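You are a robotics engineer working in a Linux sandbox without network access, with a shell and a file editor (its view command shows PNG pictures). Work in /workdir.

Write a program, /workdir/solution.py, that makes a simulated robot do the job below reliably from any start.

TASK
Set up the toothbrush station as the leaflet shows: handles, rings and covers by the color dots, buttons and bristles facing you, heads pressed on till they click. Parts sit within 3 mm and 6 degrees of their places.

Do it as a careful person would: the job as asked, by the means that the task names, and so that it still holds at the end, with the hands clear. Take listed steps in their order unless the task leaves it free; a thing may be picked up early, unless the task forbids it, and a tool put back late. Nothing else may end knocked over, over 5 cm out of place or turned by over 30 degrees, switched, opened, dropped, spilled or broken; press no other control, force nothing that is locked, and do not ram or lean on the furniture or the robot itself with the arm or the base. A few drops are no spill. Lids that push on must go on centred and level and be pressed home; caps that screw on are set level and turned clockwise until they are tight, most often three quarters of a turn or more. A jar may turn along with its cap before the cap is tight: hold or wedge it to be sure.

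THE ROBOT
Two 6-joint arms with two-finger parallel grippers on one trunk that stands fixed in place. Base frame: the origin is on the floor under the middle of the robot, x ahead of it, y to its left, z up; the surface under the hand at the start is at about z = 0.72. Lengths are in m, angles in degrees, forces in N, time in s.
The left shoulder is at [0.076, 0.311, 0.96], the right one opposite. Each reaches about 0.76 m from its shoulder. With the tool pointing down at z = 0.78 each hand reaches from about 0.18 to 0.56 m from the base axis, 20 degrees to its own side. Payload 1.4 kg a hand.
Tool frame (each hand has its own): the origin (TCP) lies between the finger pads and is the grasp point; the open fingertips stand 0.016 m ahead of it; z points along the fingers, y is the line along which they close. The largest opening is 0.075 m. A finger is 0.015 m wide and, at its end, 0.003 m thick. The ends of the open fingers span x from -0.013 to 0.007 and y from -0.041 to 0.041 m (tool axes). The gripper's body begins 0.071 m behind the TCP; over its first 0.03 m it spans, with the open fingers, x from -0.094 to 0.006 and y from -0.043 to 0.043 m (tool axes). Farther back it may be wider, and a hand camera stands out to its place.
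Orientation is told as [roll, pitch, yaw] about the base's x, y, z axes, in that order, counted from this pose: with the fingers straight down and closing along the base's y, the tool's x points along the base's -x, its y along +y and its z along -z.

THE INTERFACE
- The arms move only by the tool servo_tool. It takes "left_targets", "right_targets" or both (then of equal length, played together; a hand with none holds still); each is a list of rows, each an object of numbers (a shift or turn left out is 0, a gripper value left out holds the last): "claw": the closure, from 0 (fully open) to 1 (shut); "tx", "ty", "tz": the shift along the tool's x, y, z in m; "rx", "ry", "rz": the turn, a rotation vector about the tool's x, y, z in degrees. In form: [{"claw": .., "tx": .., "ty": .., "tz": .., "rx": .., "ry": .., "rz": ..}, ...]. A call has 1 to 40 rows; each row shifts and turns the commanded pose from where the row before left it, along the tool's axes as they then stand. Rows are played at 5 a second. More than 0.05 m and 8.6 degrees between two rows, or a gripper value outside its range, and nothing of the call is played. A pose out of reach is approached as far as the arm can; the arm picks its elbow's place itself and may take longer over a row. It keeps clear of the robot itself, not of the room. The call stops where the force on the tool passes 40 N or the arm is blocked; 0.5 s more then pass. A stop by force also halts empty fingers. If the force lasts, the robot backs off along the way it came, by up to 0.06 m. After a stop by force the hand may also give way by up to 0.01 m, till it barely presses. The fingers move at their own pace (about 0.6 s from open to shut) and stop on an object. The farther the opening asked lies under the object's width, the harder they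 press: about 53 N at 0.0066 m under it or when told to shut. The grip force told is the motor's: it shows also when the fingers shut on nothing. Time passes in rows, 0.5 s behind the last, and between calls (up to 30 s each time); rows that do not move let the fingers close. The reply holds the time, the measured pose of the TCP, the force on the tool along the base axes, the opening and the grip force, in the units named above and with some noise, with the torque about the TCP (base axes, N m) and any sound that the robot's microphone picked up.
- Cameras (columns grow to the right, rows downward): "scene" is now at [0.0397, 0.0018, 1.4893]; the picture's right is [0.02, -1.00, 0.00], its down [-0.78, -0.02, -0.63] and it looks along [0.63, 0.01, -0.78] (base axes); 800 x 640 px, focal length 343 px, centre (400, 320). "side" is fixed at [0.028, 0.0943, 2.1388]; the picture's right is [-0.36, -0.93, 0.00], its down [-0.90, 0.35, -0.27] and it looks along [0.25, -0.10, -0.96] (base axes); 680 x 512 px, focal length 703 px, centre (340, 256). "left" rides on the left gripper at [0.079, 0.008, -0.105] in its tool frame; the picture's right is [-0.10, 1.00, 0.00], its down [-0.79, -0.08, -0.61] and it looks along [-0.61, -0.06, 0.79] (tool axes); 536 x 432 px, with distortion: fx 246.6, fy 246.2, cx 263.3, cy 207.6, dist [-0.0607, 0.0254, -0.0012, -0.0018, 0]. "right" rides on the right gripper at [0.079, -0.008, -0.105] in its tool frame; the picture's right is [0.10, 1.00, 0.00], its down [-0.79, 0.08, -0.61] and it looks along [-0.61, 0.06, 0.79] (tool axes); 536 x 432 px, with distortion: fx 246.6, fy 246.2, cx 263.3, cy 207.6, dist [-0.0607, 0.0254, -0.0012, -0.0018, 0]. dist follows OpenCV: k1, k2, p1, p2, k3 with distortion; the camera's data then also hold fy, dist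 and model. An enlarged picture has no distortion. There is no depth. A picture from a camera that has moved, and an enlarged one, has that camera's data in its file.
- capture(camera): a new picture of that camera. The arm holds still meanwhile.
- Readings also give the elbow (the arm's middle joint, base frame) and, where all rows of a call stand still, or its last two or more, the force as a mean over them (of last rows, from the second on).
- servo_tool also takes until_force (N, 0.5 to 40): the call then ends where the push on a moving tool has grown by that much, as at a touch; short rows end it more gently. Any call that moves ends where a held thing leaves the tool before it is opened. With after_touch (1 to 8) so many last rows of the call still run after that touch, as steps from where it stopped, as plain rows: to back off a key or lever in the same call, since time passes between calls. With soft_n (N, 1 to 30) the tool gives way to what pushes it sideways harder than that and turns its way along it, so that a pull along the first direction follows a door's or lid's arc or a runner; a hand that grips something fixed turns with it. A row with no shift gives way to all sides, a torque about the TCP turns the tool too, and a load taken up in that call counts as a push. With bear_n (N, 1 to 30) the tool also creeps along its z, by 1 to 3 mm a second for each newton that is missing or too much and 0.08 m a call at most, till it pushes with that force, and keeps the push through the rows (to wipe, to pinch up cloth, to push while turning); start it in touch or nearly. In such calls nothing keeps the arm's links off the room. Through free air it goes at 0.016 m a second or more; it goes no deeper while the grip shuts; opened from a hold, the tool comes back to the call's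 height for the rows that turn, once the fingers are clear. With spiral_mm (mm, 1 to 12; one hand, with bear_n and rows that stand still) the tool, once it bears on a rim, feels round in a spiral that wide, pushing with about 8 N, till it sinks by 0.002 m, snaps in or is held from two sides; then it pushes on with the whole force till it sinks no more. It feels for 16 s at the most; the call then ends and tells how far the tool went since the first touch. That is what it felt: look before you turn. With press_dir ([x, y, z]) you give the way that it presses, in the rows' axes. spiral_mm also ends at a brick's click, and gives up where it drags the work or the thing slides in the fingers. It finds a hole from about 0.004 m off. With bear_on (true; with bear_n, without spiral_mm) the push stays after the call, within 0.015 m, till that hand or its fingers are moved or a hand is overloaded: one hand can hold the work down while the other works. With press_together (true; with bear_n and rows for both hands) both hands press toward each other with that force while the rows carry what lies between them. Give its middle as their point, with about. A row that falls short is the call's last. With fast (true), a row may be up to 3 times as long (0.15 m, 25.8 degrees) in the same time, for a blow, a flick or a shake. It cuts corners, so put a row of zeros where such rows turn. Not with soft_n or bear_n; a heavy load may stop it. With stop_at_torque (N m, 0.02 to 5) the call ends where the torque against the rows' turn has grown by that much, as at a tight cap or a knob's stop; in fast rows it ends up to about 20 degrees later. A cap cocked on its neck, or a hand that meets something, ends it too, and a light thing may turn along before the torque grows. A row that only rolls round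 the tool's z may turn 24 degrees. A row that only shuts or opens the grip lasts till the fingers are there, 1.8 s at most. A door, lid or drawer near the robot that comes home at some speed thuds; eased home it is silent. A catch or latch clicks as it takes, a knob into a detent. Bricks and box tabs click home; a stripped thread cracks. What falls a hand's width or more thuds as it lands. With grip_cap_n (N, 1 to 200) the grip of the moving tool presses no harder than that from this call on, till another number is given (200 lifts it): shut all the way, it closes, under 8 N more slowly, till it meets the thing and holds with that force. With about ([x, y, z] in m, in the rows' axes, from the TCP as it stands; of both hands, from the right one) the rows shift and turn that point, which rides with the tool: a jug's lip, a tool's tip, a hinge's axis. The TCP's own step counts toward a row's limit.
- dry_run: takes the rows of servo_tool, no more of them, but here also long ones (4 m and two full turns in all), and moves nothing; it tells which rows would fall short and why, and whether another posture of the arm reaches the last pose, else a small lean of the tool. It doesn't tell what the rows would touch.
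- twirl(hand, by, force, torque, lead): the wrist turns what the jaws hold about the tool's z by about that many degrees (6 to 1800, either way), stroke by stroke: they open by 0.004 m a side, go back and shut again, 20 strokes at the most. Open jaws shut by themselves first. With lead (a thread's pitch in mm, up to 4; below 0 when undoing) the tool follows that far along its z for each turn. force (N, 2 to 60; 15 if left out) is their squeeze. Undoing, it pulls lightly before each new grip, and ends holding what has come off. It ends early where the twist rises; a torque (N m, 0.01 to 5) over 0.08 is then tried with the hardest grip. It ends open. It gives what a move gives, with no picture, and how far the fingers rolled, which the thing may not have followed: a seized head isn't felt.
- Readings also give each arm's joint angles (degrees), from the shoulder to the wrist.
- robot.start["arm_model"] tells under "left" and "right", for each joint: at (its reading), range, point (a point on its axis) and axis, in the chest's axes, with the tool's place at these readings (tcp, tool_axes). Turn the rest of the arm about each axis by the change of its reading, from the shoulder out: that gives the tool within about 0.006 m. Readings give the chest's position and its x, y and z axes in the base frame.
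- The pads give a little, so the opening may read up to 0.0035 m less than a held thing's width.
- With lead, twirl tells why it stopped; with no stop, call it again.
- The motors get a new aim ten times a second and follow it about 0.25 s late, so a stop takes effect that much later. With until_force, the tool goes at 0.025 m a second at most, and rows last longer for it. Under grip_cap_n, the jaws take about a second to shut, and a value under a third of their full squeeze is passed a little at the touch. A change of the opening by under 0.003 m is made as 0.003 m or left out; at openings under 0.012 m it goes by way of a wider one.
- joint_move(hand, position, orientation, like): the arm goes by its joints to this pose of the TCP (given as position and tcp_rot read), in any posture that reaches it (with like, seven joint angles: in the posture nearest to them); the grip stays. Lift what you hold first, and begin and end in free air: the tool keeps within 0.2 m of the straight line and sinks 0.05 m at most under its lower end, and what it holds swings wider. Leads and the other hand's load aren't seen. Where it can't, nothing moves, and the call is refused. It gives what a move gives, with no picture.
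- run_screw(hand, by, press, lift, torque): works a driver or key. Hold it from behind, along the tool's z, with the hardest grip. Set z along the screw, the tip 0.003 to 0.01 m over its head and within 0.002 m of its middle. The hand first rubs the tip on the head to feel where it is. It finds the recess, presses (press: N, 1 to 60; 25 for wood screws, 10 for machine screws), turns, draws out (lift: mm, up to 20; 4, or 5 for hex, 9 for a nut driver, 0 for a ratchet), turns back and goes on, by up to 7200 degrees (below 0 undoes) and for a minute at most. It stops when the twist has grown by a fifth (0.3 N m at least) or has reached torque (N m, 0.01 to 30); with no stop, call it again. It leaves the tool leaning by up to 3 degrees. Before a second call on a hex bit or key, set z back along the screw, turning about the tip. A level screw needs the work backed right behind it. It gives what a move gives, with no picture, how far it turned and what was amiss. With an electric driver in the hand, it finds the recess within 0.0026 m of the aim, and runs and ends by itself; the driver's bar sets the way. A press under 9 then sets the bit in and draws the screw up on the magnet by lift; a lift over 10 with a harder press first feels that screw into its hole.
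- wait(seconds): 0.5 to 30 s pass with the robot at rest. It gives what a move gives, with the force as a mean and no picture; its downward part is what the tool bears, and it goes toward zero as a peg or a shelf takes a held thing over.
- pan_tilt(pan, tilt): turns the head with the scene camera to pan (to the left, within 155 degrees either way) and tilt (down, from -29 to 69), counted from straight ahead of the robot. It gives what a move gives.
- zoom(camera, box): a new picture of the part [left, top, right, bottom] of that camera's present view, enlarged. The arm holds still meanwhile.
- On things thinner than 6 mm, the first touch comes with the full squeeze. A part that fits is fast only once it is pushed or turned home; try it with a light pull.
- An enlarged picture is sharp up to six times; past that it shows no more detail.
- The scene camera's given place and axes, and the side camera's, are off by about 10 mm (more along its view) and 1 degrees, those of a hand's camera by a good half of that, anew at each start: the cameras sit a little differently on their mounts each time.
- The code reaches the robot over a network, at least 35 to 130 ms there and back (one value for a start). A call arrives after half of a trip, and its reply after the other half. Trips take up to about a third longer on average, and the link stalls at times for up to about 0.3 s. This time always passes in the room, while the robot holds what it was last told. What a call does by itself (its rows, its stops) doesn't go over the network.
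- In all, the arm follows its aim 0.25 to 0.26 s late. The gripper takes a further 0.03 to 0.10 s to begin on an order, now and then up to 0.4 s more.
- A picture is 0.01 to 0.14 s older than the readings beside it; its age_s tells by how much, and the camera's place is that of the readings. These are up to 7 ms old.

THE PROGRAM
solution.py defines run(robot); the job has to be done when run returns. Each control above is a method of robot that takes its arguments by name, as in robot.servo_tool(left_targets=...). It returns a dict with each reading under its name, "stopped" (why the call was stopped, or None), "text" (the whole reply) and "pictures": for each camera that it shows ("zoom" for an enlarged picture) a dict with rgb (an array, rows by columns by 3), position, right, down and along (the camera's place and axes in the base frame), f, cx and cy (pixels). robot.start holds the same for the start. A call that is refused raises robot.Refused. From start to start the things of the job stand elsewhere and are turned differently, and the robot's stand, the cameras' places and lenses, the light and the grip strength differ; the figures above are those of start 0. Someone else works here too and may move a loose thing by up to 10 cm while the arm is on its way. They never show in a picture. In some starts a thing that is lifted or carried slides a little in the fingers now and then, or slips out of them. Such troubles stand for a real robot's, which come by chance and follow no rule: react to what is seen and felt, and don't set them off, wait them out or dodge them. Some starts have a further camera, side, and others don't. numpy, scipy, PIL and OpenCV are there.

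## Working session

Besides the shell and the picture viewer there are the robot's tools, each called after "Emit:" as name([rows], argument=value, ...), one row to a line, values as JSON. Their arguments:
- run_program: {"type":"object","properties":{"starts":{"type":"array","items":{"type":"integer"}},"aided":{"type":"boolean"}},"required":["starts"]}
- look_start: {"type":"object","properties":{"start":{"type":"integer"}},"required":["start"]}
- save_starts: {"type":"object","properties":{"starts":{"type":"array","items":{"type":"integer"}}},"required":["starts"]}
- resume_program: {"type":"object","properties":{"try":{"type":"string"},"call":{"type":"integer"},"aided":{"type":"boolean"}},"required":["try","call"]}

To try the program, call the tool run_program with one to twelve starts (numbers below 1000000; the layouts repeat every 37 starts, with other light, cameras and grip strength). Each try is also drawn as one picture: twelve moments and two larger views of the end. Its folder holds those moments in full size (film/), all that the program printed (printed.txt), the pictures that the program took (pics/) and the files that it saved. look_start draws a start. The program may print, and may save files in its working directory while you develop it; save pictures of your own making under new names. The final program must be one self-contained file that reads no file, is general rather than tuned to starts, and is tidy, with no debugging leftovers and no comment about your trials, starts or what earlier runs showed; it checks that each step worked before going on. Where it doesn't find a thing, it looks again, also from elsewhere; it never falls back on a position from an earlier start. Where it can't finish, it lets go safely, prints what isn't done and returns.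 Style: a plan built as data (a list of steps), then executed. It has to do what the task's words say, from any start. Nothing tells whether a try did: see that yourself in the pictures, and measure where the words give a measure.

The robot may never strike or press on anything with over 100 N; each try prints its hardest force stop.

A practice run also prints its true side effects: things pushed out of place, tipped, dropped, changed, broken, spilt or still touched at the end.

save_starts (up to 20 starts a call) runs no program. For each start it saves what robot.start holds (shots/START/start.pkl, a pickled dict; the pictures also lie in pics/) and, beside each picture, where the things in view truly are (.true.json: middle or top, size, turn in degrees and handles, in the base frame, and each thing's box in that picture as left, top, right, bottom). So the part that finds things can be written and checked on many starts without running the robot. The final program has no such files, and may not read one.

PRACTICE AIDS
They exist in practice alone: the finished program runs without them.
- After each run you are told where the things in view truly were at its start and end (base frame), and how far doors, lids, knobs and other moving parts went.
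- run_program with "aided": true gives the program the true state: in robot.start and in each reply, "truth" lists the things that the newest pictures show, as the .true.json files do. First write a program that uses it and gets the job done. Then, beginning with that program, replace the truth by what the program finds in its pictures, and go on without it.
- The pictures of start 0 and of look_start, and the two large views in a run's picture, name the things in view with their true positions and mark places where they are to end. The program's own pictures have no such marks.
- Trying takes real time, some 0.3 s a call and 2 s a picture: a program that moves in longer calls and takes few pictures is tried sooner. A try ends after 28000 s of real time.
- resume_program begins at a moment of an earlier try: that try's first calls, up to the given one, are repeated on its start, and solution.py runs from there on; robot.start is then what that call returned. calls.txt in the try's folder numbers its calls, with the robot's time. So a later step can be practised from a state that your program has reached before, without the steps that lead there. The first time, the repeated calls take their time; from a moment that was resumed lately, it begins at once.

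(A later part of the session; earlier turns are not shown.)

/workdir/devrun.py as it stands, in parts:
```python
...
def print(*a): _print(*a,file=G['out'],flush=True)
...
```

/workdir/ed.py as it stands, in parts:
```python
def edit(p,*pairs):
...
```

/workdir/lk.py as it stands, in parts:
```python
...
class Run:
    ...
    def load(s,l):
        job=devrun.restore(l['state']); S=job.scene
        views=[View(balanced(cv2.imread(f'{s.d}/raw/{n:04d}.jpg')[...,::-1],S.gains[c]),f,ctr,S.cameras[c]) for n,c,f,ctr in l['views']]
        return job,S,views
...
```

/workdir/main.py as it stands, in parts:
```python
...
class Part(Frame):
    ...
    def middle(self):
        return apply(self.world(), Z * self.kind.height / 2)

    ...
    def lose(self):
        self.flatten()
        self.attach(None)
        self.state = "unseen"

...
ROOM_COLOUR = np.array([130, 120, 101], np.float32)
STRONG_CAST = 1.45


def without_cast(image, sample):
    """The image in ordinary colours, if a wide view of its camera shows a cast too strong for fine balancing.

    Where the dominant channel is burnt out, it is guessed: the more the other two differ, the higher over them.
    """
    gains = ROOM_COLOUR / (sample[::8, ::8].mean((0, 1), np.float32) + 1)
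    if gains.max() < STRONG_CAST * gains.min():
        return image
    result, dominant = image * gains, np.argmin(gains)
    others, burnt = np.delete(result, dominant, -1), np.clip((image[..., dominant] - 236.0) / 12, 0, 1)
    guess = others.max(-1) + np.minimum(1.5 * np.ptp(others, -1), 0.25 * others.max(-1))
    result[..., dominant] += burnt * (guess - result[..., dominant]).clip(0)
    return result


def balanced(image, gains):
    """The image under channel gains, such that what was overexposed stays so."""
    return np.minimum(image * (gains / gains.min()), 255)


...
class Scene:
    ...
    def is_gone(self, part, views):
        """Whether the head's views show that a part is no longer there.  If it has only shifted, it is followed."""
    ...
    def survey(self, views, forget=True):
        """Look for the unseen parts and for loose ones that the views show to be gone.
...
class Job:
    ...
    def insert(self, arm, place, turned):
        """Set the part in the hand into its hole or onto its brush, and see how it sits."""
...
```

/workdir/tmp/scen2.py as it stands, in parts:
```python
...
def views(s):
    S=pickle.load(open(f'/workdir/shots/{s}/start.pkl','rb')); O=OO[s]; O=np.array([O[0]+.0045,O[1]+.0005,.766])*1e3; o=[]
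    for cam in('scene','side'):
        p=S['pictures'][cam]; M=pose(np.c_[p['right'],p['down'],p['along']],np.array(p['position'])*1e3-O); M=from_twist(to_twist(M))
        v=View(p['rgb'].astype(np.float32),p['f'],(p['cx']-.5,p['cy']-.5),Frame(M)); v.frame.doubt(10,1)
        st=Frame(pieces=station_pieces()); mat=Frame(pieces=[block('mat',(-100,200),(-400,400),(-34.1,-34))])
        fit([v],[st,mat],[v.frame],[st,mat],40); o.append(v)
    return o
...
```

```bash
cd /workdir && python -W ignore - <<'EOF'
import sys; sys.path.insert(0,'/workdir')
from lk import *
ims=[]
for run,n,i in (('048_start344',360,0),('048_start344',364,0),('048_start35',15,1)):
    R=Run(run); l=min((l for l in R.looks if l['kind']=='survey'),key=lambda l:abs(l['n']-n)); job,S,views=R.load(l); print(l['n'],l['views'],S.gains)
    im=views[i].image
    if '35' in run[-2:]: im=balanced(without_cast(cv2.imread(f"{R.d}/raw/{l['views'][i][0]:04d}.jpg")[...,::-1],cv2.imread('runs/037_start35/pics/010_scene.png')[...,::-1]),S.gains['scene'])
    ims.append(np.clip(im,0,255).astype(np.uint8))
z=cv2.resize(ims[2][200:400,150:400],(800,640),interpolation=cv2.INTER_CUBIC)
cv2.imwrite('tmp/a.png',cv2.resize(np.vstack([np.hstack(ims[:2]),np.hstack([ims[2],z])]),None,fx=.85,fy=.85,interpolation=cv2.INTER_AREA)[...,::-1])
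EOF
```

```text
360 [(359, 'scene', 1133.8, array([665. , 363.2])), (360, 'scene', 1119.9, array([-38., 363.]))] {'scene': array([0.96, 0.98, 1.06], dtype=float32), 'left': array([0.97, 1.  , 1.02], dtype=float32), 'right': array([0.98, 0.99, 1.03], dtype=float32)}
364 [(363, 'scene', 1133.8, array([665. , 363.2])), (364, 'scene', 1119.9, array([-38., 363.]))] {'scene': array([0.96, 0.98, 1.06], dtype=float32), 'left': array([0.97, 1.  , 1.02], dtype=float32), 'right': array([0.98, 0.99, 1.03], dtype=float32)}
15 [(14, 'scene', 853.6, array([658.5, 387.1])), (15, 'scene', 814.6, array([-41.6, 386.9]))] {'scene': array([0.95, 1.02, 1.03], dtype=float32), 'left': array([1., 1., 1.], dtype=float32), 'right': array([1., 1., 1.], dtype=float32)}
```

View /workdir/tmp/a.png

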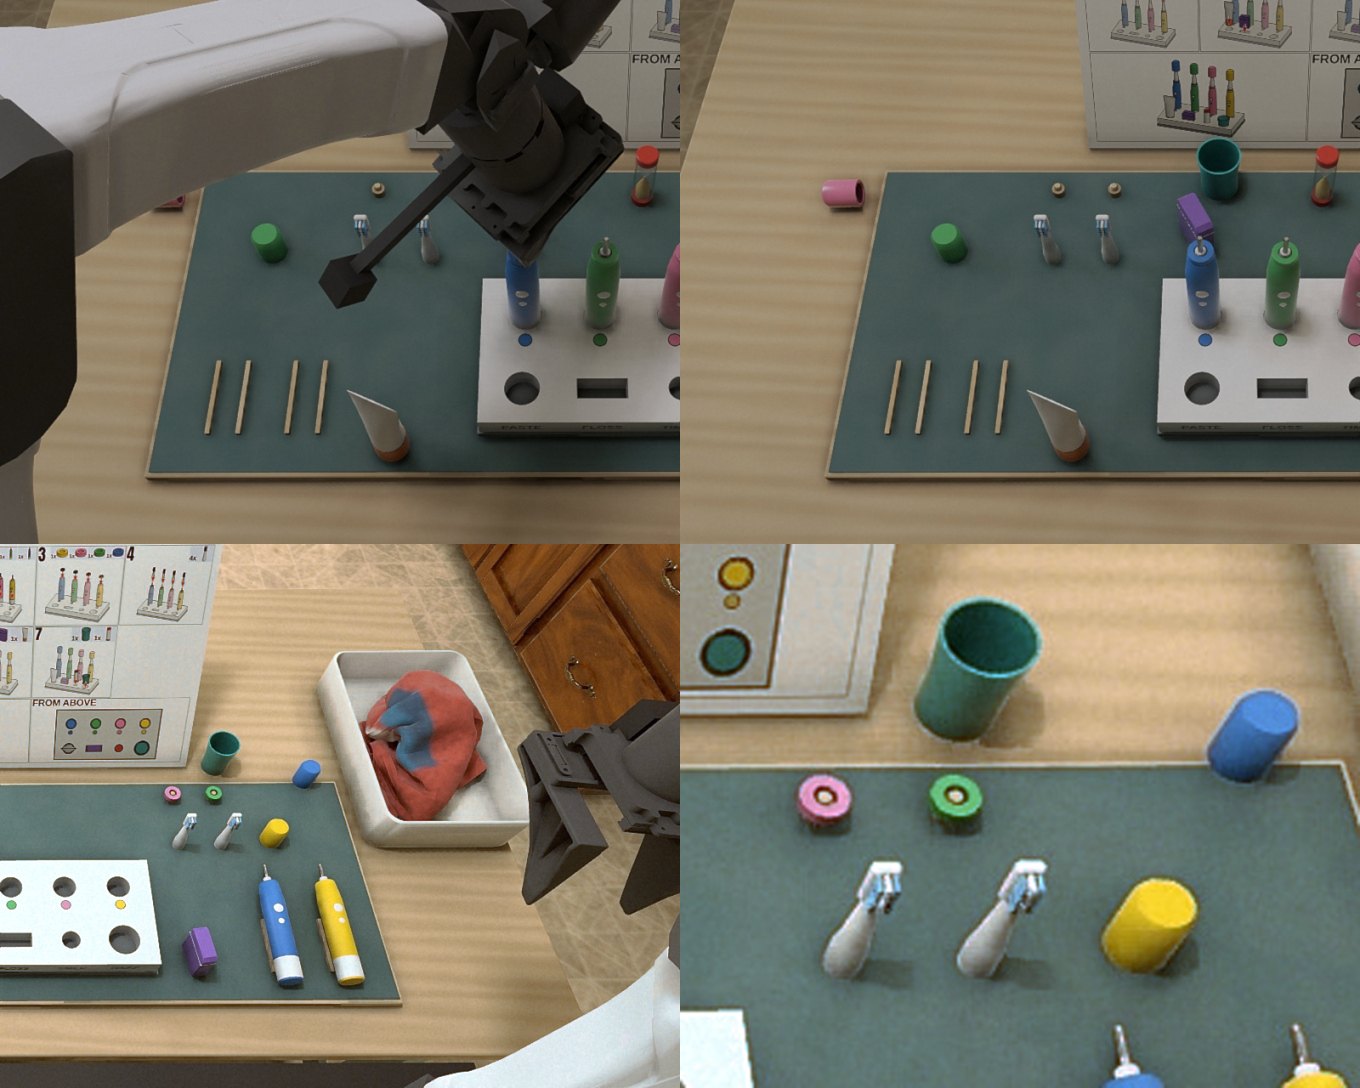

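```bash
cd /workdir && python -W ignore - <<'EOF'
import cv2,numpy as np,glob,os,pickle
R={}
for d in glob.glob('shots/*')+glob.glob('runs/*'):
    n=int(d.split('/')[-1].split('start')[-1])
    for c in ('scene','left','right'):
        f=f'{d}/pics/000_{c}.png'
        if os.path.exists(f) and (n,c) not in R:
            im=cv2.blur(cv2.imread(f)[...,::-1].astype(np.float32),(3,3))+1
            if c=='scene': im=im[200:480,180:640]
            h,s,v=np.moveaxis(cv2.cvtColor(im,cv2.COLOR_RGB2HSV),-1,0); m=(abs(h-168)<35)&(s>.1)&(s<.42)&(im[...,1]>1.1*im[...,0])
            if m.sum()>3000: R[n,c]=np.median(im[m][:,1])
for c in ('scene','left','right'):
    K=sorted((v,k[0]) for k,v in R.items() if k[1]==c); print(c,len(K),np.percentile([k[0] for k in K],[0,2,5,15,30,50,85,100]).round(),[(n,int(v)) for v,n in K[:9]])
    print('   run before',[(n,int(v)) for v,n in K if n<200][:8])
EOF
grep -n "gains\|balanced" src/*.py | cut -c1-170
```

```text
scene 217 [ 78.  98. 100. 108. 114. 121. 136. 160.] [(344, 77), (10, 92), (359, 97), (34, 97), (1, 98), (299, 98), (205, 98), (274, 99), (307, 99)]
   run before [(10, 92), (34, 97), (1, 98), (3, 109), (83, 109), (5, 110), (33, 112), (20, 113)]
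left 219 [ 79.  90.  94. 102. 108. 117. 131. 166.] [(20, 79), (353, 85), (274, 87), (251, 88), (259, 90), (301, 90), (311, 91), (202, 91), (232, 93)]
   run before [(20, 79), (74, 95), (76, 95), (8, 97), (5, 97), (10, 100), (102, 100), (123, 102)]
right 217 [ 78.  90.  92. 107. 114. 125. 142. 175.] [(237, 77), (1, 86), (312, 88), (348, 88), (318, 89), (343, 90), (233, 91), (253, 91), (261, 91)]
   run before [(1, 86), (5, 102), (36, 106), (83, 107), (98, 107), (123, 109), (115, 109), (88, 111)]
src/35_colour.py:29:    gains = ROOM_COLOUR / (sample[::8, ::8].mean((0, 1), np.float32) + 1)
src/35_colour.py:30:    if gains.max() < STRONG_CAST * gains.min():
src/35_colour.py:32:    result, dominant = image * gains, np.argmin(gains)
src/35_colour.py:39:def balanced(image, gains):
src/35_colour.py:40:    """The image under channel gains, such that what was overexposed stays so."""
src/35_colour.py:41:    return np.minimum(image * (gains / gains.min()), 255)
src/60_scene.py:47:        self.gains = dict.fromkeys(self.cameras, np.ones(3, np.float32))
src/60_scene.py:75:        image = balanced(without_cast(picture["rgb"], self.lenses[camera]["rgb"]), self.gains[camera])
src/60_scene.py:103:            gains = self.gains[camera] * MAT_TINT / tint
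src/60_scene.py:104:            gains = np.clip(gains / gains.mean(), 0.75, 1.33).astype(np.float32)
src/60_scene.py:105:            self.gains[camera], view.image = gains, balanced(view.image, gains / self.gains[camera])
src/60_scene.py:122:            self.head.local, self.gains["scene"] = self.base @ told, np.ones(3, np.float32)
```

```bash
cd /workdir && python -W ignore - <<'EOF'
import cv2,numpy as np,glob,os,pickle
for d in sorted(glob.glob('runs/048*')+glob.glob('runs/036*')+glob.glob('runs/035*')):
    C=pickle.load(open(d+'/calls.pkl','rb')); out={}
    for n,name,kw,r in C[:75]:
        if name=='zoom':
            im=cv2.blur(cv2.imread(f'{d}/raw/{n:04d}.jpg')[...,::-1].astype(np.float32),(3,3))+1
            h,s,v=np.moveaxis(cv2.cvtColor(im,cv2.COLOR_RGB2HSV),-1,0); m=(abs(h-168)<35)&(s>.1)&(s<.42)&(im[...,1]>1.1*im[...,0])
            if m.sum()>8000: out.setdefault(kw['camera'],[]).append(int(np.median(im[m][:,1])))
    print(d[5:],{k:v[:1] if k=='scene' else v[2:5] for k,v in out.items()})
EOF
```

```text
035_start115 {'scene': [168], 'left': [106, 112, 116], 'right': [82, 98, 85]}
035_start123 {'scene': [135], 'left': [104, 102, 107], 'right': [82, 93, 92]}
035_start76 {'scene': [132], 'left': [98, 108, 107], 'right': [105, 115, 107]}
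035_start83 {'scene': [114], 'left': [127, 123, 124], 'right': [104, 112, 108]}
035_start94 {'scene': [136], 'left': [124, 129, 123], 'right': [110, 129, 118]}
035_start98 {'scene': [134], 'left': [122, 125, 125], 'right': [96, 99, 90]}
036_start20 {'scene': [118], 'left': [98, 104, 95], 'right': [99, 106, 96]}
036_start25 {'scene': [139], 'left': [136, 127, 141], 'right': [98, 97, 97]}
036_start7 {'scene': [160], 'left': [123, 113, 126], 'right': [101, 117, 101]}
036_start83 {'scene': [114], 'left': [127, 122, 121], 'right': [110, 112, 110]}
048_start225 {'scene': [141], 'left': [129, 117, 151], 'right': [106, 123, 100]}
048_start267 {'scene': [122]}
048_start322 {'scene': [97], 'left': [116, 110, 116], 'right': [104, 118, 111]}
048_start344 {'scene': [86], 'left': [113, 114, 119], 'right': [102, 108, 101]}
048_start345 {'scene': [133], 'left': [122, 119, 135], 'right': [106, 133, 108]}
048_start35 {'left': [94, 104, 115], 'right': [101, 99, 116]}
```

```bash
cd /workdir && cat > tmp/e5.py <<'EOF'
import sys; sys.path.insert(0,'/workdir')
from ed import edit
edit('35_colour.py',
('''STRONG_CAST = 1.45
''','''STRONG_CAST, DIMMEST = 1.45, 0.9
'''),
('''def without_cast(image, sample):
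    """The image in ordinary colours, if a wide view of its camera shows a cast too strong for fine balancing.
''','''def ordinary(image, sample):
    """The image as an ordinary camera gives it, should a wide view of this one be dim or far off colour.
'''),
('''        return image
    result,''','''        return image * max(1, DIMMEST * gains[1])
    result,'''))
edit('60_scene.py',('without_cast(','ordinary('))
EOF
python tmp/e5.py; python build.py; sed -n 17,42p src/35_colour.py; python -W ignore - <<'EOF'
import sys,glob; sys.path.insert(0,'/workdir')
from lk import *
import main
for d in sorted(glob.glob('runs/048*')+glob.glob('runs/03[67]*')):
    fs=[sorted(glob.glob(d+f'/pics/*_{c}.png'))[1] for c in ('scene','left','right')]
    print(d[5:],[round(max(1,.9*120/float(cv2.imread(f)[...,1].mean()+1)),2) for f in fs],end='; ')
print()
R=Run('048_start344'); sample=cv2.imread(sorted(glob.glob(R.d+'/pics/*_scene.png'))[1])[...,::-1]
for n in (360,364,461,475,494):
  for lift in (0,1):
    l=min((l for l in R.looks if l['kind']=='survey'),key=lambda l:abs(l['n']-n)); job,S,views=R.load(l)
    if lift:
        for v,(k,c,*_) in zip(views,l['views']): v.image=balanced(ordinary(cv2.imread(f'{R.d}/raw/{k:04d}.jpg')[...,::-1],sample),S.gains[c])
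    P=[S.parts[i] for i in l['missing']]; M=[]
    if n==360:
        p=P[0]; p.state='loose'; p.parent=None; print(n,lift,'gone',S.is_gone(p,views),p.middle().round()); continue
    for p in P: p.lose()
    main.note=lambda *a: M.append((a[0].middle().round().astype(int).tolist(),round(float(a[1]),2),round(float(a[3]),2))) if not isinstance(a[0],str) else None
    S.survey(views,forget=False); print(n,lift,[(p.state,p.middle().round().tolist()) for p in P],sorted(M,key=lambda m:-m[1])[:3])
EOF
```

```text
BRUSH_COLOURS = COLOURS[:4]
COLOUR_TABLE = np.array(list(PALETTE.values()), np.float32)
MAT_TINT = np.array([0.87, 1.08, 1.05])
ROOM_COLOUR = np.array([130, 120, 101], np.float32)
STRONG_CAST, DIMMEST = 1.45, 0.9


def ordinary(image, sample):
    """The image as an ordinary camera gives it, should a wide view of this one be dim or far off colour.

    Where the dominant channel is burnt out, it is guessed: the more the other two differ, the higher over them.
    """
    gains = ROOM_COLOUR / (sample[::8, ::8].mean((0, 1), np.float32) + 1)
    if gains.max() < STRONG_CAST * gains.min():
        return image * max(1, DIMMEST * gains[1])
    result, dominant = image * gains, np.argmin(gains)
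    others, burnt = np.delete(result, dominant, -1), np.clip((image[..., dominant] - 236.0) / 12, 0, 1)
    guess = others.max(-1) + np.minimum(1.5 * np.ptp(others, -1), 0.25 * others.max(-1))
    result[..., dominant] += burnt * (guess - result[..., dominant]).clip(0)
    return result


def balanced(image, gains):
    """The image under channel gains, such that what was overexposed stays so."""
    return np.minimum(image * (gains / gains.min()), 255)

036_start20 [1, 1.03, 1]; 036_start25 [1, 1, 1]; 036_start7 [1, 1, 1]; 036_start83 [1, 1, 1]; 037_start32 [1, 1, 1]; 037_start33 [1, 1, 1]; 037_start34 [1.03, 1, 1]; 037_start35 [1.22, 1.01, 1]; 037_start36 [1, 1, 1]; 048_start225 [1, 1, 1]; 048_start267 [1, 1, 1]; 048_start322 [1, 1, 1]; 048_start344 [1.26, 1.01, 1]; 048_start345 [1, 1, 1]; 048_start35 [1.22, 1.01, 1]; 
360 0 gone True [241. -25. -15.]
360 1 gone True [241. -25. -15.]
364 0 [('loose', [361.0, 210.0, -9.0])] [([361, 210, -9], 0.44, 1.0), ([265, 198, -9], 0.31, 0.91), ([301, 205, -13], 0.31, 1.0)]
364 1 [('loose', [361.0, 210.0, -9.0])] [([361, 210, -9], 0.45, 1.0), ([249, -7, -9], 0.38, 0.9), ([250, -7, -9], 0.34, 0.91)]
461 0 [('loose', [361.0, 207.0, -9.0])] [([361, 207, -9], 0.49, 0.99), ([249, -31, -9], 0.42, 0.86), ([253, -10, -9], 0.36, 0.9)]
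461 1 [('loose', [361.0, 218.0, -9.0])] [([361, 218, -9], 0.6, 0.87), ([255, -10, -9], 0.37, 0.89), ([246, 130, -16], 0.28, 0.75)]
475 0 [('loose', [254.0, -10.0, -9.0])] [([393, 213, -9], 0.45, 1.0), ([252, -10, -9], 0.36, 0.9), ([254, -10, -9], 0.35, 0.91)]
475 1 [('loose', [387.0, 222.0, -9.0])] [([387, 222, -9], 0.52, 0.98), ([252, -10, -9], 0.37, 0.9), ([283, 197, -9], 0.35, 0.92)]
494 0 [('loose', [241.0, 131.0, -8.0])] [([241, 131, -8], 0.62, 0.82), ([235, 90, -9], 0.59, 0.64), ([236, 77, -16], 0.51, 0.92)]
494 1 [('loose', [241.0, 131.0, -8.0])] [([241, 131, -8], 0.68, 0.79), ([235, 90, -9], 0.62, 0.67), ([235, -34, -9], 0.57, 0.82)]
```

```bash
cd /workdir && ls && wc -l src/*.py && cat src/60_scene.py
```

```text
__pycache__
build.py
cal0.py
dev.py
devrun.py
dv.py
ed.py
final.py
kin.py
lg.py
lk.py
main.py
pics
rec.py
rp.py
runs
shots
sm.py
solution.py
src
start0
tmp
tools.py
vis.py
   162 src/10_geometry.py
   106 src/20_pieces.py
    78 src/25_solids.py
   120 src/30_shapes.py
   106 src/32_kinds.py
    69 src/35_colour.py
   223 src/40_fitting.py
   100 src/45_seeking.py
   284 src/50_arm.py
    87 src/55_routes.py
   411 src/60_scene.py
   261 src/70_grasps.py
   517 src/80_job.py
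   116 src/90_plan.py
  2640 total
# ---------------------------------------------------------------- what stands where

TABLE_HEIGHT = 720.0
HEAD_AIMS = ((0, 62), (0, 45), (25, 55), (-25, 55))
MAT = ((-100.5, 196), (-396, 396))
SUPPORTS = ((0.0, (-65, 65), (-130, 130)), (MAT_Z, (-104, 200), (-400, 400)), (TABLE_Z, (-999, 999), (-999, 999)))
MAT_HALVES = [corners((-130, 330), ys, (TABLE_Z, 20)) for ys in ((-25, 480), (-480, 25))]
TABLE_HALVES = [corners((-170, 560), ys, (TABLE_Z, 20)) for ys in ((-30, 620), (-620, 30))]
HEADINGS = turn(Z, np.arange(0, 360, 15))
RESTS = {"upright": HEADINGS[:12:2], "lying": HEADINGS @ turn(Y, 90),
         "leaning": HEADINGS @ turn(Y, 45), "upside down": HEADINGS[:12:2] @ turn(X, 180)}
# For each way to rest: the doubt of height, tilt and heading, and how much less likely it is.
REST_DOUBTS = {"upright": (1, 0.7, 0, 0), "lying": (1, 3, 8, 0.11),
               "leaning": (5, 12, 12, 0.15), "upside down": (1, 0.7, 0, 0.12)}
LEAFLET_LEAN = turn(Y, 29)
BARELY_SHOWN, WELL_SHOWN = 0.38, 0.68


def fixtures():
    """The table with its basket, the mat, the station and the leaflet (origin at its foot)."""
    basket = (101, 388), (-603, -420), (TABLE_Z, 24)
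    table = Frame(pieces=[block("wood", (-162, 578), (-600, 600), (-70, TABLE_Z), edges=False),
                          block("paper", *basket, edges=False)],
                  solids=[box((-165, 600), (-620, 620), (-120, TABLE_Z), slack=4), box(*basket)])
    mat = Frame(pieces=[block("mat", *MAT, (MAT_Z - 0.1, MAT_Z))],
                solids=[box(*SUPPORTS[1][1:], (-60, MAT_Z), slack=4)])
    station = Frame(pieces=station_pieces(), solids=[box(*SUPPORTS[0][1:], (-60, 0), slack=3)])
    sheet = corners((0, 0.1), (-211, 211), (0, 307))
    leaflet = Frame(shift(230, 0, TABLE_Z), pieces=[Piece("paper", apply(LEAFLET_LEAN, sheet))],
                    solids=[box((-1, 60), (-214, 214), (0, 310)).moved(LEAFLET_LEAN)])
    return table, mat, station, leaflet


class Scene:
    """The robot's picture of the table, and the ways to keep it true."""

    def __init__(self, robot):
        self.robot = robot
        self.arms = [Arm(robot, name) for name in SIDES]
        self.table, self.mat, self.station, self.leaflet = self.fixtures = fixtures()
        self.stands = []
        self.parts = [Part(sort, colour) for sort in KINDS for colour in
                      (BRUSH_COLOURS if sort in ("handle", "ring", "cover") else [None] * (4 if sort == "head" else 1))]
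        self.head, self.dots = Frame(), {}
        self.lenses = {arm.name: arm.lens for arm in self.arms}
        self.cameras = {"scene": self.head} | {arm.name: arm.camera for arm in self.arms}
        self.gains = dict.fromkeys(self.cameras, np.ones(3, np.float32))
        self.stand_at(shift(-350, 0, TABLE_Z - TABLE_HEIGHT))

    def stand_at(self, base):
        self.base = base
        for arm in self.arms:
            arm.base = base
            arm.refresh()

    def seen(self):
        return [part for part in self.parts if part.state != "unseen"]

    def bodies(self):
        """Everything that shows in pictures."""
        limbs = [limb for arm in self.arms for limb in arm.links + arm.fingers if limb.pieces]
        return [*self.fixtures, *self.seen(), *limbs]

    def obstacles(self, arm, but=()):
        things = [thing for thing in (*self.fixtures, *self.stands, *self.seen()) if thing not in but]
        return [solid for thing in things for solid in thing.placed_solids()] + arm.trunk()

    def other(self, arm):
        return next(other for other in self.arms if other is not arm)

    def holder(self):
        return next((arm for arm in self.arms if arm.held), None)

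    def view_of(self, camera, picture):
        image = balanced(ordinary(picture["rgb"], self.lenses[camera]["rgb"]), self.gains[camera])
        return View(image, picture["f"], (picture["cx"] - 0.5, picture["cy"] - 0.5), self.cameras[camera])

    def picture(self, camera, points=None, margin=12.0):
        """A picture that holds the points, as much enlarged as they allow; all the view without."""
        lens = self.lenses[camera]
        size = np.array(lens["rgb"].shape[1::-1], float)
        middle, half = size / 2, size / 2
        if points is not None:
            local = apply(inverse(self.cameras[camera].world()), points)
            depth = np.maximum(local[:, 2:], 20)
            pixels = lens["f"] * local[:, :2] / depth + (lens["cx"], lens["cy"])
            spare = margin * lens["f"] / np.median(depth)
            low, high = np.clip(pixels.min(0) - spare, 0, size), np.clip(pixels.max(0) + spare, 0, size)
            half = half * np.clip(max((high - low) / size), 1 / 6, 1)
            middle = np.clip((low + high) / 2, half, size - half)
        reply = self.robot.zoom(camera=camera, box=np.r_[middle - half, middle + half].tolist())
        return self.view_of(camera, reply["pictures"]["zoom"])

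    def balance(self, camera, view):
        """Correct a camera's colour cast by the mat: the greenest of what shows where the mat is thought to be."""
        evidence = Evidence(view, self.bodies())
        shown = evidence.view.image[evidence.known == COLOURS.index("mat")] + 1
        if len(shown) < 300:
            return
        greenness = shown[:, 1] / shown[:, 0]
        tint = np.median(shown[greenness > np.percentile(greenness, 85) - 0.12], 0)
        if tint[1] > 0.95 * tint[0]:
            gains = self.gains[camera] * MAT_TINT / tint
            gains = np.clip(gains / gains.mean(), 0.75, 1.33).astype(np.float32)
            self.gains[camera], view.image = gains, balanced(view.image, gains / self.gains[camera])

    @staticmethod
    def slide(body, evidence, reach):
        """Slide a body along its level to where its colours show best; returns the area that agrees."""
        anchor = body.local[:3, 3]
        offset, score, _ = evidence.match(body, reach)
        body.local = pose(body.local[:3, :3], evidence.view.on_level(evidence.view.project(anchor) + offset, anchor[2]))
        return score

    def find_station(self):
        """Find the station with the head's camera and make it the origin; False if it doesn't show."""
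        for pan, tilt in HEAD_AIMS:
            self.robot.pan_tilt(pan=pan, tilt=tilt)
            self.robot.wait(seconds=0.5)
            self.lenses["scene"] = self.robot.capture(camera="scene")["pictures"]["scene"]
            told = camera_pose(self.lenses["scene"])
            self.head.local, self.gains["scene"] = self.base @ told, np.ones(3, np.float32)
            view = self.picture("scene")
            self.balance("scene", view)
            evidence, guesses = Evidence(view, []), []
            for yaw in range(-30, 31, 6):
                guess = Frame(turn(Z, yaw), pieces=self.station.pieces + self.mat.pieces)
                self.slide(guess, evidence, 300)
                guesses.append((self.slide(guess, evidence, 40), guess.local))
            self.head.reset(inverse(max(guesses, key=lambda guess: guess[0])[1]) @ self.head.local, 10, 1)
            self.head.doubt(10, (0, 0, 3), about=apply(inverse(self.head.local), np.zeros(3)))
            self.balance("scene", view)
            marks = [self.station, self.mat]
            fit([view], marks, [self.head], marks, 30)
            self.head.doubt(3, 0.3)
            views = [view, self.picture("scene", self.station.points())]
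            if fit(views, marks, [self.head], marks, 5)[self.station][0] > 0.45:
                found = self.head.local @ inverse(told)
                level = turn(Z, heading_of(found))
                self.stand_at(shift(*self.head.local[:3, 3] - apply(level, told[:3, 3])) @ level)
                self.read_dots(views[1])
                self.find_leaflet(view)
                return True
        return False

    def read_dots(self, view):
        spots = view.project(np.array([apply(shift(DOT_ROW, y), circle(3, 0, 12)) for y in BRUSH_PLACES]))
        colours = np.median(view.sample(spots), 1)[:, None]
        hues = cv2.cvtColor(colours, cv2.COLOR_RGB2HSV)[..., 0]
        places, choices = linear_sum_assignment(abs(wrap(hues - COLOUR_TABLE[:len(BRUSH_COLOURS), 0])))
        self.dots = {BRUSH_COLOURS[choice]: BRUSH_PLACES[place] for place, choice in zip(places, choices)}

    def find_leaflet(self, view):
        evidence = Evidence(view, [self.table, self.mat, self.station])
        for reach in (120, 30):
            self.slide(self.leaflet, evidence, reach)
        self.leaflet.doubt((15, 15, 1), (0.2, 2, 3))
        fit([view], [self.leaflet], [self.leaflet], self.fixtures, 25)

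    def lay(self, part, orientation, view, pixel):
        """Put a part, turned so, on whatever lies behind a pixel, with its middle on that pixel."""
        centred = orientation @ shift(z=-part.kind.height / 2)
        part.local = centred
        above = -part.points()[:, 2].min() + part.kind.peg * (not part.touched)
        for level, xs, ys in SUPPORTS:
            middle = view.on_level(pixel, level + above)
            if xs[0] < middle[0] < xs[1] and ys[0] < middle[1] < ys[1]:
                break
        part.local = shift(*middle) @ centred

    def best_rest(self, part, evidence, pixel, orientations, reach):
        """Lay a part near a pixel in that of the orientations which its colours speak for most."""
        guesses = []
        for orientation in orientations:
            self.lay(part, orientation, evidence.view, pixel)
            offset, score, _ = evidence.match(part, reach)
            guesses.append((score, pixel + offset, orientation))
        score, pixel, orientation = max(guesses, key=lambda guess: guess[0])
        self.lay(part, orientation, evidence.view, pixel)
        return score, pixel, orientation

    def merit(self, part, views, evidence, most=0.0):
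        """Fit a part from where it is guessed to be, and rate the outcome by its outline and its colours."""
        doubt, fits = part.covariance, []
        for _, same in groupby(views, lambda view: view.frame):
            part.covariance = doubt
            fits.append(fit(list(same), [part], [part], self.bodies() + [part], 6)[part])
        shares, lengths = np.transpose(fits)
        share, length = np.average(shares, weights=lengths), lengths.sum()
        _, score, area = evidence.match(part)
        framed = evidence.view.contains(evidence.view.project(part.points())).mean()
        note(part, share, length, score / max(area, 40), most)
        return share * min(1, length / 40) * np.clip(score / max(most, 0.6 * area, 1), 0, 1) * (0.5 + 0.5 * framed)

    def explain(self, part, views, evidence, seed):
        """How well the part explains a patch of colour, and its likeliest pose there with its doubt."""
        kind, found = part.kind, [(0, None, None)]
        rolls = turn(Z, np.arange(0, kind.period or 1, 15))
        guesses = {rest: self.best_rest(part, evidence, seed, RESTS[rest], 8 + kind.height / 2) for rest in kind.rests}
        most = max(score for score, *_ in guesses.values())
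        for rest, (score, pixel, orientation) in guesses.items():
            if score < max(40, 0.4 * most):
                continue
            self.best_rest(part, evidence, pixel, orientation @ rolls, 8)
            height, tilt, heading, rarity = REST_DOUBTS[rest]
            part.reset(part.local, (3, 3, height), (tilt, tilt, heading), about=Z * kind.height / 2)
            part.doubt(0, (0, 0, 10 * bool(kind.period)), axes=part.local)
            found.append((self.merit(part, views, evidence, most) - rarity, part.local, part.covariance))
        return max(found, key=lambda guess: guess[0])

    def explain_at_home(self, part, views, evidence):
        """The same for a part that may be in or on its home, turned in any way."""
        found = []
        for heading, height in product(np.arange(0, part.kind.period or 1, 30), (0, 8)):
            guess = part.home.pose() @ turn(Z, heading) @ shift(z=height)
            part.reset(guess, (1.5, 1.5, 4), (4, 4, 15 * bool(part.kind.period)))
            found.append((self.merit(part, views, evidence), part.local, part.covariance))
        return max(found, key=lambda guess: guess[0])

    def find(self, alike, views, evidences):
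        """Look for unseen parts that look alike, wherever their colours show."""
        found, handled = [], [part for part in alike if part.touched and part.home]
        for evidence in evidences:
            found += [(*self.explain_at_home(part, views, evidence), part) for part in handled]
            for seed in evidence.seeds(alike[0], 2 + 2 * len(alike)):
                found.append((*self.explain(alike[0], views, evidence, seed), None))
                if len(alike) == 1 and found[-1][0] > 0.7:
                    break
        taken = []
        for merit, local, covariance, owner in sorted(found, key=lambda guess: -guess[0]):
            part = owner or next((part for part in alike if part not in taken), None)
            if merit < 0.35 or part is None:
                break
            middle = apply(local, Z * part.kind.height / 2)
            if part not in taken and all(norm(other.middle() - middle) > 20 for other in taken):
                part.local, part.covariance, part.state = local, covariance, "loose"
                part.attach(owner and owner.home.host())
                taken.append(part)
                for evidence in evidences:
                    evidence.include(part)

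    def is_gone(self, part, views):
        """Whether the head's views show that a part is no longer there.  If it has only shifted, it is followed."""
        views = [view for view in views
                 if view.frame is self.head and view.contains(view.project(part.points()), 8).all()]
        outlines = [Outline(view, part, self.bodies()) for view in views]
        outlines = [outline for outline in outlines if len(outline.points) >= 8]
        for outline in outlines:
            outline.search(3)
        share, length = support(outlines, 2.0)
        if length < 40 or share > 0.5:
            return False
        shifted = Frame(part.world(), pieces=part.pieces)
        shifted.doubt((6, 6, 0.5), 0.5)
        others = [body for body in self.bodies() if body is not part]
        if fit(views, [shifted], [shifted], others + [shifted], 10)[shifted][0] < 0.55:
            return True
        if norm((shifted.local - part.world())[:3, 3]) > 8:
            part.attach(None)
            part.local, part.covariance = shifted.local, shifted.covariance
        return False

    def survey(self, views, forget=True):
        """Look for the unseen parts and for loose ones that the views show to be gone.

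        Returns those that were gone and don't show elsewhere; unless forgotten, they stay as they were.
        """
        gone = {part: (part.parent, part.local, part.covariance) for part in self.parts
                if part.state == "loose" and self.is_gone(part, views)}
        for part in gone:
            part.lose()
        missing = [part for part in self.parts if part.state == "unseen"]
        if missing:
            evidences = [Evidence(view, self.bodies()) for view in views]
            for _, alike in groupby(missing, lambda part: (part.sort, part.sort == "head" or part.colour)):
                self.find(list(alike), views, evidences)
        note("survey", self, views, gone, missing)
        lost = [part for part in gone if part.state == "unseen"]
        if not forget:
            for part in lost:
                part.parent, part.local, part.covariance = gone[part]
                part.state = "loose"
        return lost

    def overview(self, regions=MAT_HALVES, forget=True):
        return self.survey([self.picture("scene", region, 0) for region in regions], forget)

    def look(self, arm, parts, points, reach, overhead=False, marks=(), least=BARELY_SHOWN):
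        """Correct where the hand and the parts are by new pictures.

        Returns the share of the first part's outline that they bear out; 0 if they don't match.
        """
        views = [self.picture(camera, points) for camera in [arm.name] + ["scene"] * overhead]
        free, targets, bodies = [arm.tool, *parts], [self.station, *parts, *marks], self.bodies()
        before = [(frame.local, frame.covariance) for frame in free]
        note("looking", self, arm, views, parts, marks, reach)
        outcomes, needs = [(0.0, before)], {self.station: 0.42} | dict.fromkeys(parts[1:], 0.2)
        for widening in (1, 3):
            for frame, (local, covariance) in zip(free, before):
                frame.local, frame.covariance = local, covariance * widening ** 2
            shares = fit(views, targets, free, bodies, reach * widening)
            note("look", views, targets, bodies, shares, free, before)
            share, length = shares[parts[0]]
            rest_agrees = all(shares[body][0] > need or shares[body][1] < 60 for body, need in needs.items())
            if share > max(least, outcomes[-1][0] + 0.1) and length > 15 and rest_agrees:
                outcomes.append((share, [(frame.local, frame.covariance) for frame in free]))
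            if outcomes[-1][0] > WELL_SHOWN:
                break
        share, after = outcomes[-1]
        for frame, (local, covariance) in zip(free, after):
            frame.local, frame.covariance = local, covariance
        if share:
            arm.learn()
        return share

    def reconsider(self, arm, part, keep):
        """Seek a part anew, from the head and from a hand.  If it isn't found it is unseen, or else kept as it was."""
        before = part.parent, part.local, part.covariance
        views = [self.picture(camera, part.middle() + corners(*[(-110, 110)] * 3)) for camera in ("scene", arm.name)]
        part.lose()
        self.survey(views, forget=False)
        if part.state == "unseen" and keep:
            (part.parent, part.local, part.covariance), part.state = before, "loose"

    def tell_ends(self, arm, part):
        """Turn the model of a part end for end if its outline in the hand's view fits clearly better so."""
        view, others = self.picture(arm.name, part.points()), [body for body in self.bodies() if body is not part]
        shell = [piece for piece in part.pieces if piece.colour != "hole"]
        kept, turned = (Frame(part.world() @ way, pieces=shell)
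                        for way in (np.eye(4), shift(z=part.kind.height) @ turn(X, 180)))
        fits = []
        for way in (kept, turned):
            way.doubt(1.5, 2, about=Z * part.kind.height / 2)
            fits.append(fit([view], [way], [way], others + [way], 3)[way])
        (share, length), (turned_share, _) = fits
        note("ends", part, share * 100, turned_share * 100, length)
        if length > 80 and turned_share > share + 0.05:
            part.attach(None)
            part.local, part.covariance = turned.local, turned.covariance

    def steady(self):
        """Handles that were pushed aside stand up again in their holes once they are left alone."""
        for part in self.parts:
            if part.sort == "handle" and part.state == "placed" and angle_between(part.local[:3, 2], Z) > 0.7:
                part.settle_in()

    def calibrate_camera(self, arm):
        """Find how the hand's camera sits on its mount, from pictures of the fingers."""
        shots = []
        for opening in (25, 60):
            arm.grip(opening)
            arm.rest()
            tips = apply(arm.tool.world(), corners((-30, 10), (-45, 45), (-30, 20)))
            fingers = [Frame(finger.local, arm.tool, finger.pieces) for finger in arm.fingers]
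            shots.append((self.picture(arm.name, tips), fingers))
        for reach, doubt in ((14, (7, 0.7)), (3, (3, 0.5))):
            arm.camera.reset(arm.camera.local, *doubt)
            shares = [fit([view], fingers, [arm.camera], fingers + [arm.tool], reach) for view, fingers in shots]
        note("camera", arm, shares)
        if min(share for found in shares for share, _ in found.values()) < 0.35:
            raise Trouble(f"the {arm.name} camera doesn't show its fingers")

    def locate(self, arm, view, marks):
        """Find where a hand is from a wide view of known things; False if the first of them doesn't match."""
        marks = [*marks, self.mat]
        arm.tool.doubt(3, 0.3)
        prior = arm.tool.covariance
        Evidence(view, [arm.tool, *arm.fingers]).align(arm.tool, marks)
        for reach in (12, 4):
            arm.tool.covariance = prior
            shares = fit([view], marks, [arm.tool], self.bodies(), reach)
        note("look", [view], marks, self.bodies(), shares, [arm.tool], [(arm.tool_at(arm.joints), prior)])
        if shares[marks[0]][0] < 0.6:
            arm.refresh()
            return False
        arm.tool.doubt(*(0.3, 0.05) if marks[0] is self.station else (1, 0.3))
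        arm.learn()
        return True

    def calibrate_arm(self, arm):
        """Find where the hand is, and its camera's colour cast, from a picture of the station."""
        view = self.picture(arm.name, self.station.points(), 70)
        self.balance(arm.name, view)
        found = self.locate(arm, view, [self.station])
        if found:
            self.balance(arm.name, view)
        return found

    def get_bearings(self, arm, part):
        """Find a hand that may be well off by a part and all that lies about it."""
        others, trusted = [other for other in self.seen() if other is not part], arm.covariance.copy()
        arm.distrust()
        if not self.locate(arm, self.picture(arm.name, part.points(), 70), [part, self.station, *others]):
            arm.covariance = trusted
            arm.refresh()

    def follow_station(self):
        """Make the station the origin again if it has been pushed, with the mat and all that is on it."""
        marks = [Frame(pieces=self.station.pieces), Frame(pieces=self.mat.pieces)]
        pushed = marks[1].parent = marks[0]
        pushed.doubt((25, 25, 0), (0, 0, 3))
        bodies = [body for body in self.bodies() if body not in (self.station, self.mat)] + marks
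        share, length = fit([self.picture("scene", self.station.points(), 120)], marks, [pushed], bodies, 30)[pushed]
        note("station", share * 100, length, to_twist(pushed.local))
        if share > 0.6 and length > 400 and abs(pushed.points() - self.station.points()).max() > 3:
            back = inverse(pushed.local)
            for frame in (self.head, self.table, self.leaflet):
                frame.local = back @ frame.local
            self.stand_at(back @ self.base)
```

```bash
cd /workdir && cat src/45_seeking.py
```

```text
# ---------------------------------------------------------------- seeking by colour

class Evidence:
    """A coarse copy of a view; it tells where a colour shows that the known bodies don't explain."""

    def __init__(self, view, bodies):
        image = cv2.resize(view.image, None, fx=0.5, fy=0.5, interpolation=cv2.INTER_AREA)
        self.view = View(image, view.focal / 2, (view.centre - 0.5) / 2, view.frame)
        self.depth, self.known = np.full(image.shape[:2], np.inf), np.full(image.shape[:2], -1)
        self.fits, self.explained = {}, np.zeros(image.shape[:2], np.float32)
        for body in bodies:
            self.include(body)

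    def render(self, body):
        """The window of the picture around a body, and the body's depth and colour in it."""
        pixels = self.view.project(body.points())
        left, top = np.clip(pixels.min(0), 0, self.view.size - 1).astype(int)
        right, bottom = np.clip(pixels.max(0) + 2, 1, self.view.size).astype(int)
        grid = np.stack(np.meshgrid(np.arange(left, right), np.arange(top, bottom)), -1)
        depth, colour = first_hits(self.view, grid.reshape(-1, 2), [body])
        return np.s_[top:bottom, left:right], depth.reshape(grid.shape[:2]), colour.reshape(grid.shape[:2])

    def include(self, body):
        window, depth, colour = self.render(body)
        nearer = depth < self.depth[window]
        self.depth[window][nearer], self.known[window][nearer] = depth[nearer], colour[nearer]
        self.explained[window][nearer] = membership(self.view.image[window], colour)[nearer]

    def surplus(self, colour):
        """From 1 where the colour shows unexplained to -1 where what is known shows instead."""
        if colour not in self.fits:
            self.fits[colour] = membership(self.view.image, colour)
        fits = self.fits[colour]
        return fits - np.maximum(self.explained, 0.3 * (1 - fits))

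    def match(self, body, reach=0):
        """The body's best shift in the picture, within reach (mm).

        Returns that shift, the area that then speaks for the body, and the area of it in view.
        """
        (rows, columns), depth, colour = self.render(body)
        shown = depth < self.depth[rows, columns] + 10
        if not shown.any():
            return np.zeros(2), 0.0, 0.0
        cell = np.median(depth[shown]) / self.view.focal
        margin = int(reach / cell)
        region = np.s_[rows.start:rows.stop + 2 * margin, columns.start:columns.stop + 2 * margin]
        scores = sum(cv2.matchTemplate(np.pad(self.surplus(index), margin)[region],
                                       (shown & (colour == index)).astype(np.float32), cv2.TM_CCORR)
                     for index in np.unique(colour[shown]))
        _, score, _, best = cv2.minMaxLoc(scores)
        return np.subtract(best, margin), score * cell ** 2, shown.sum() * cell ** 2

    def align(self, frame, bodies):
        """Move a frame that carries the camera to where the colours of other bodies show best.

        Poses are drawn from its doubt, then ever closer about the best of them.
        """
        view, start, random = self.view, frame.local, np.random.default_rng(0)
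        grid = np.linspace(-0.25, 1.25, 70)
        pixels = corners(grid, grid, (0,))[:, :2] * view.size
        depth, colours = first_hits(view, pixels, bodies)
        points = view.frame.world()[:3, 3] + view.rays(pixels[colours >= 0]) * depth[colours >= 0, None]
        kinds, index, counts = np.unique(colours[colours >= 0], return_inverse=True, return_counts=True)
        maps = np.array([cv2.GaussianBlur(self.surplus(kind), (0, 0), 2) for kind in kinds])

        def score(twist):
            frame.local = start @ from_twist(twist)
            spots = view.project(points)
            column, row = np.clip(spots, 0, view.size - 1).astype(int).T
            weights = view.contains(spots) * (self.known[row, column] < 0) / np.sqrt(counts[index])
            return weights @ maps[index, row, column] / (weights.sum() + 10)

        mean, spread = np.zeros(6), 2 * frame.covariance
        for _ in range(12):
            best = np.array(sorted(random.multivariate_normal(mean, spread, 200), key=score)[-25:])
            mean, spread = best.mean(0), 0.3 * spread + np.cov(best.T)
        frame.local = start @ from_twist(mean)

    def seeds(self, part, count):
        """Pixels around which the part's colours show on the mat, the table or the station, seen from above."""
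        ground = np.isin(self.known, [COLOURS.index(name) for name in ("mat", "wood", "white", "dot")])
        ground &= self.view.frame.world()[2, 3] - TABLE_Z > 0.35 * self.depth
        own = {COLOURS.index(piece.colour) for piece in part.pieces if piece.colour not in ("hole", "steel")}
        faint = {COLOURS.index("white"), COLOURS.index("ivory")} - {min(own)}
        shows = ground * np.max([self.surplus(colour) * (0.1 if colour in faint else 1) for colour in own], 0).clip(0)
        if not ground.any():
            return []
        cell = np.median(self.depth[ground]) / self.view.focal
        size = max(part.kind.height, 20) / cell
        seeds = []
        while len(seeds) < count:
            _, peak, _, seed = cv2.minMaxLoc(cv2.GaussianBlur(shows, (0, 0), size / 5))
            if peak * 2 * np.pi * (size * cell / 5) ** 2 < 25:
                break
            seeds.append(seed)
            cv2.circle(shows, seed, int(0.75 * size), 0, -1)
        return np.array(seeds, float)
```

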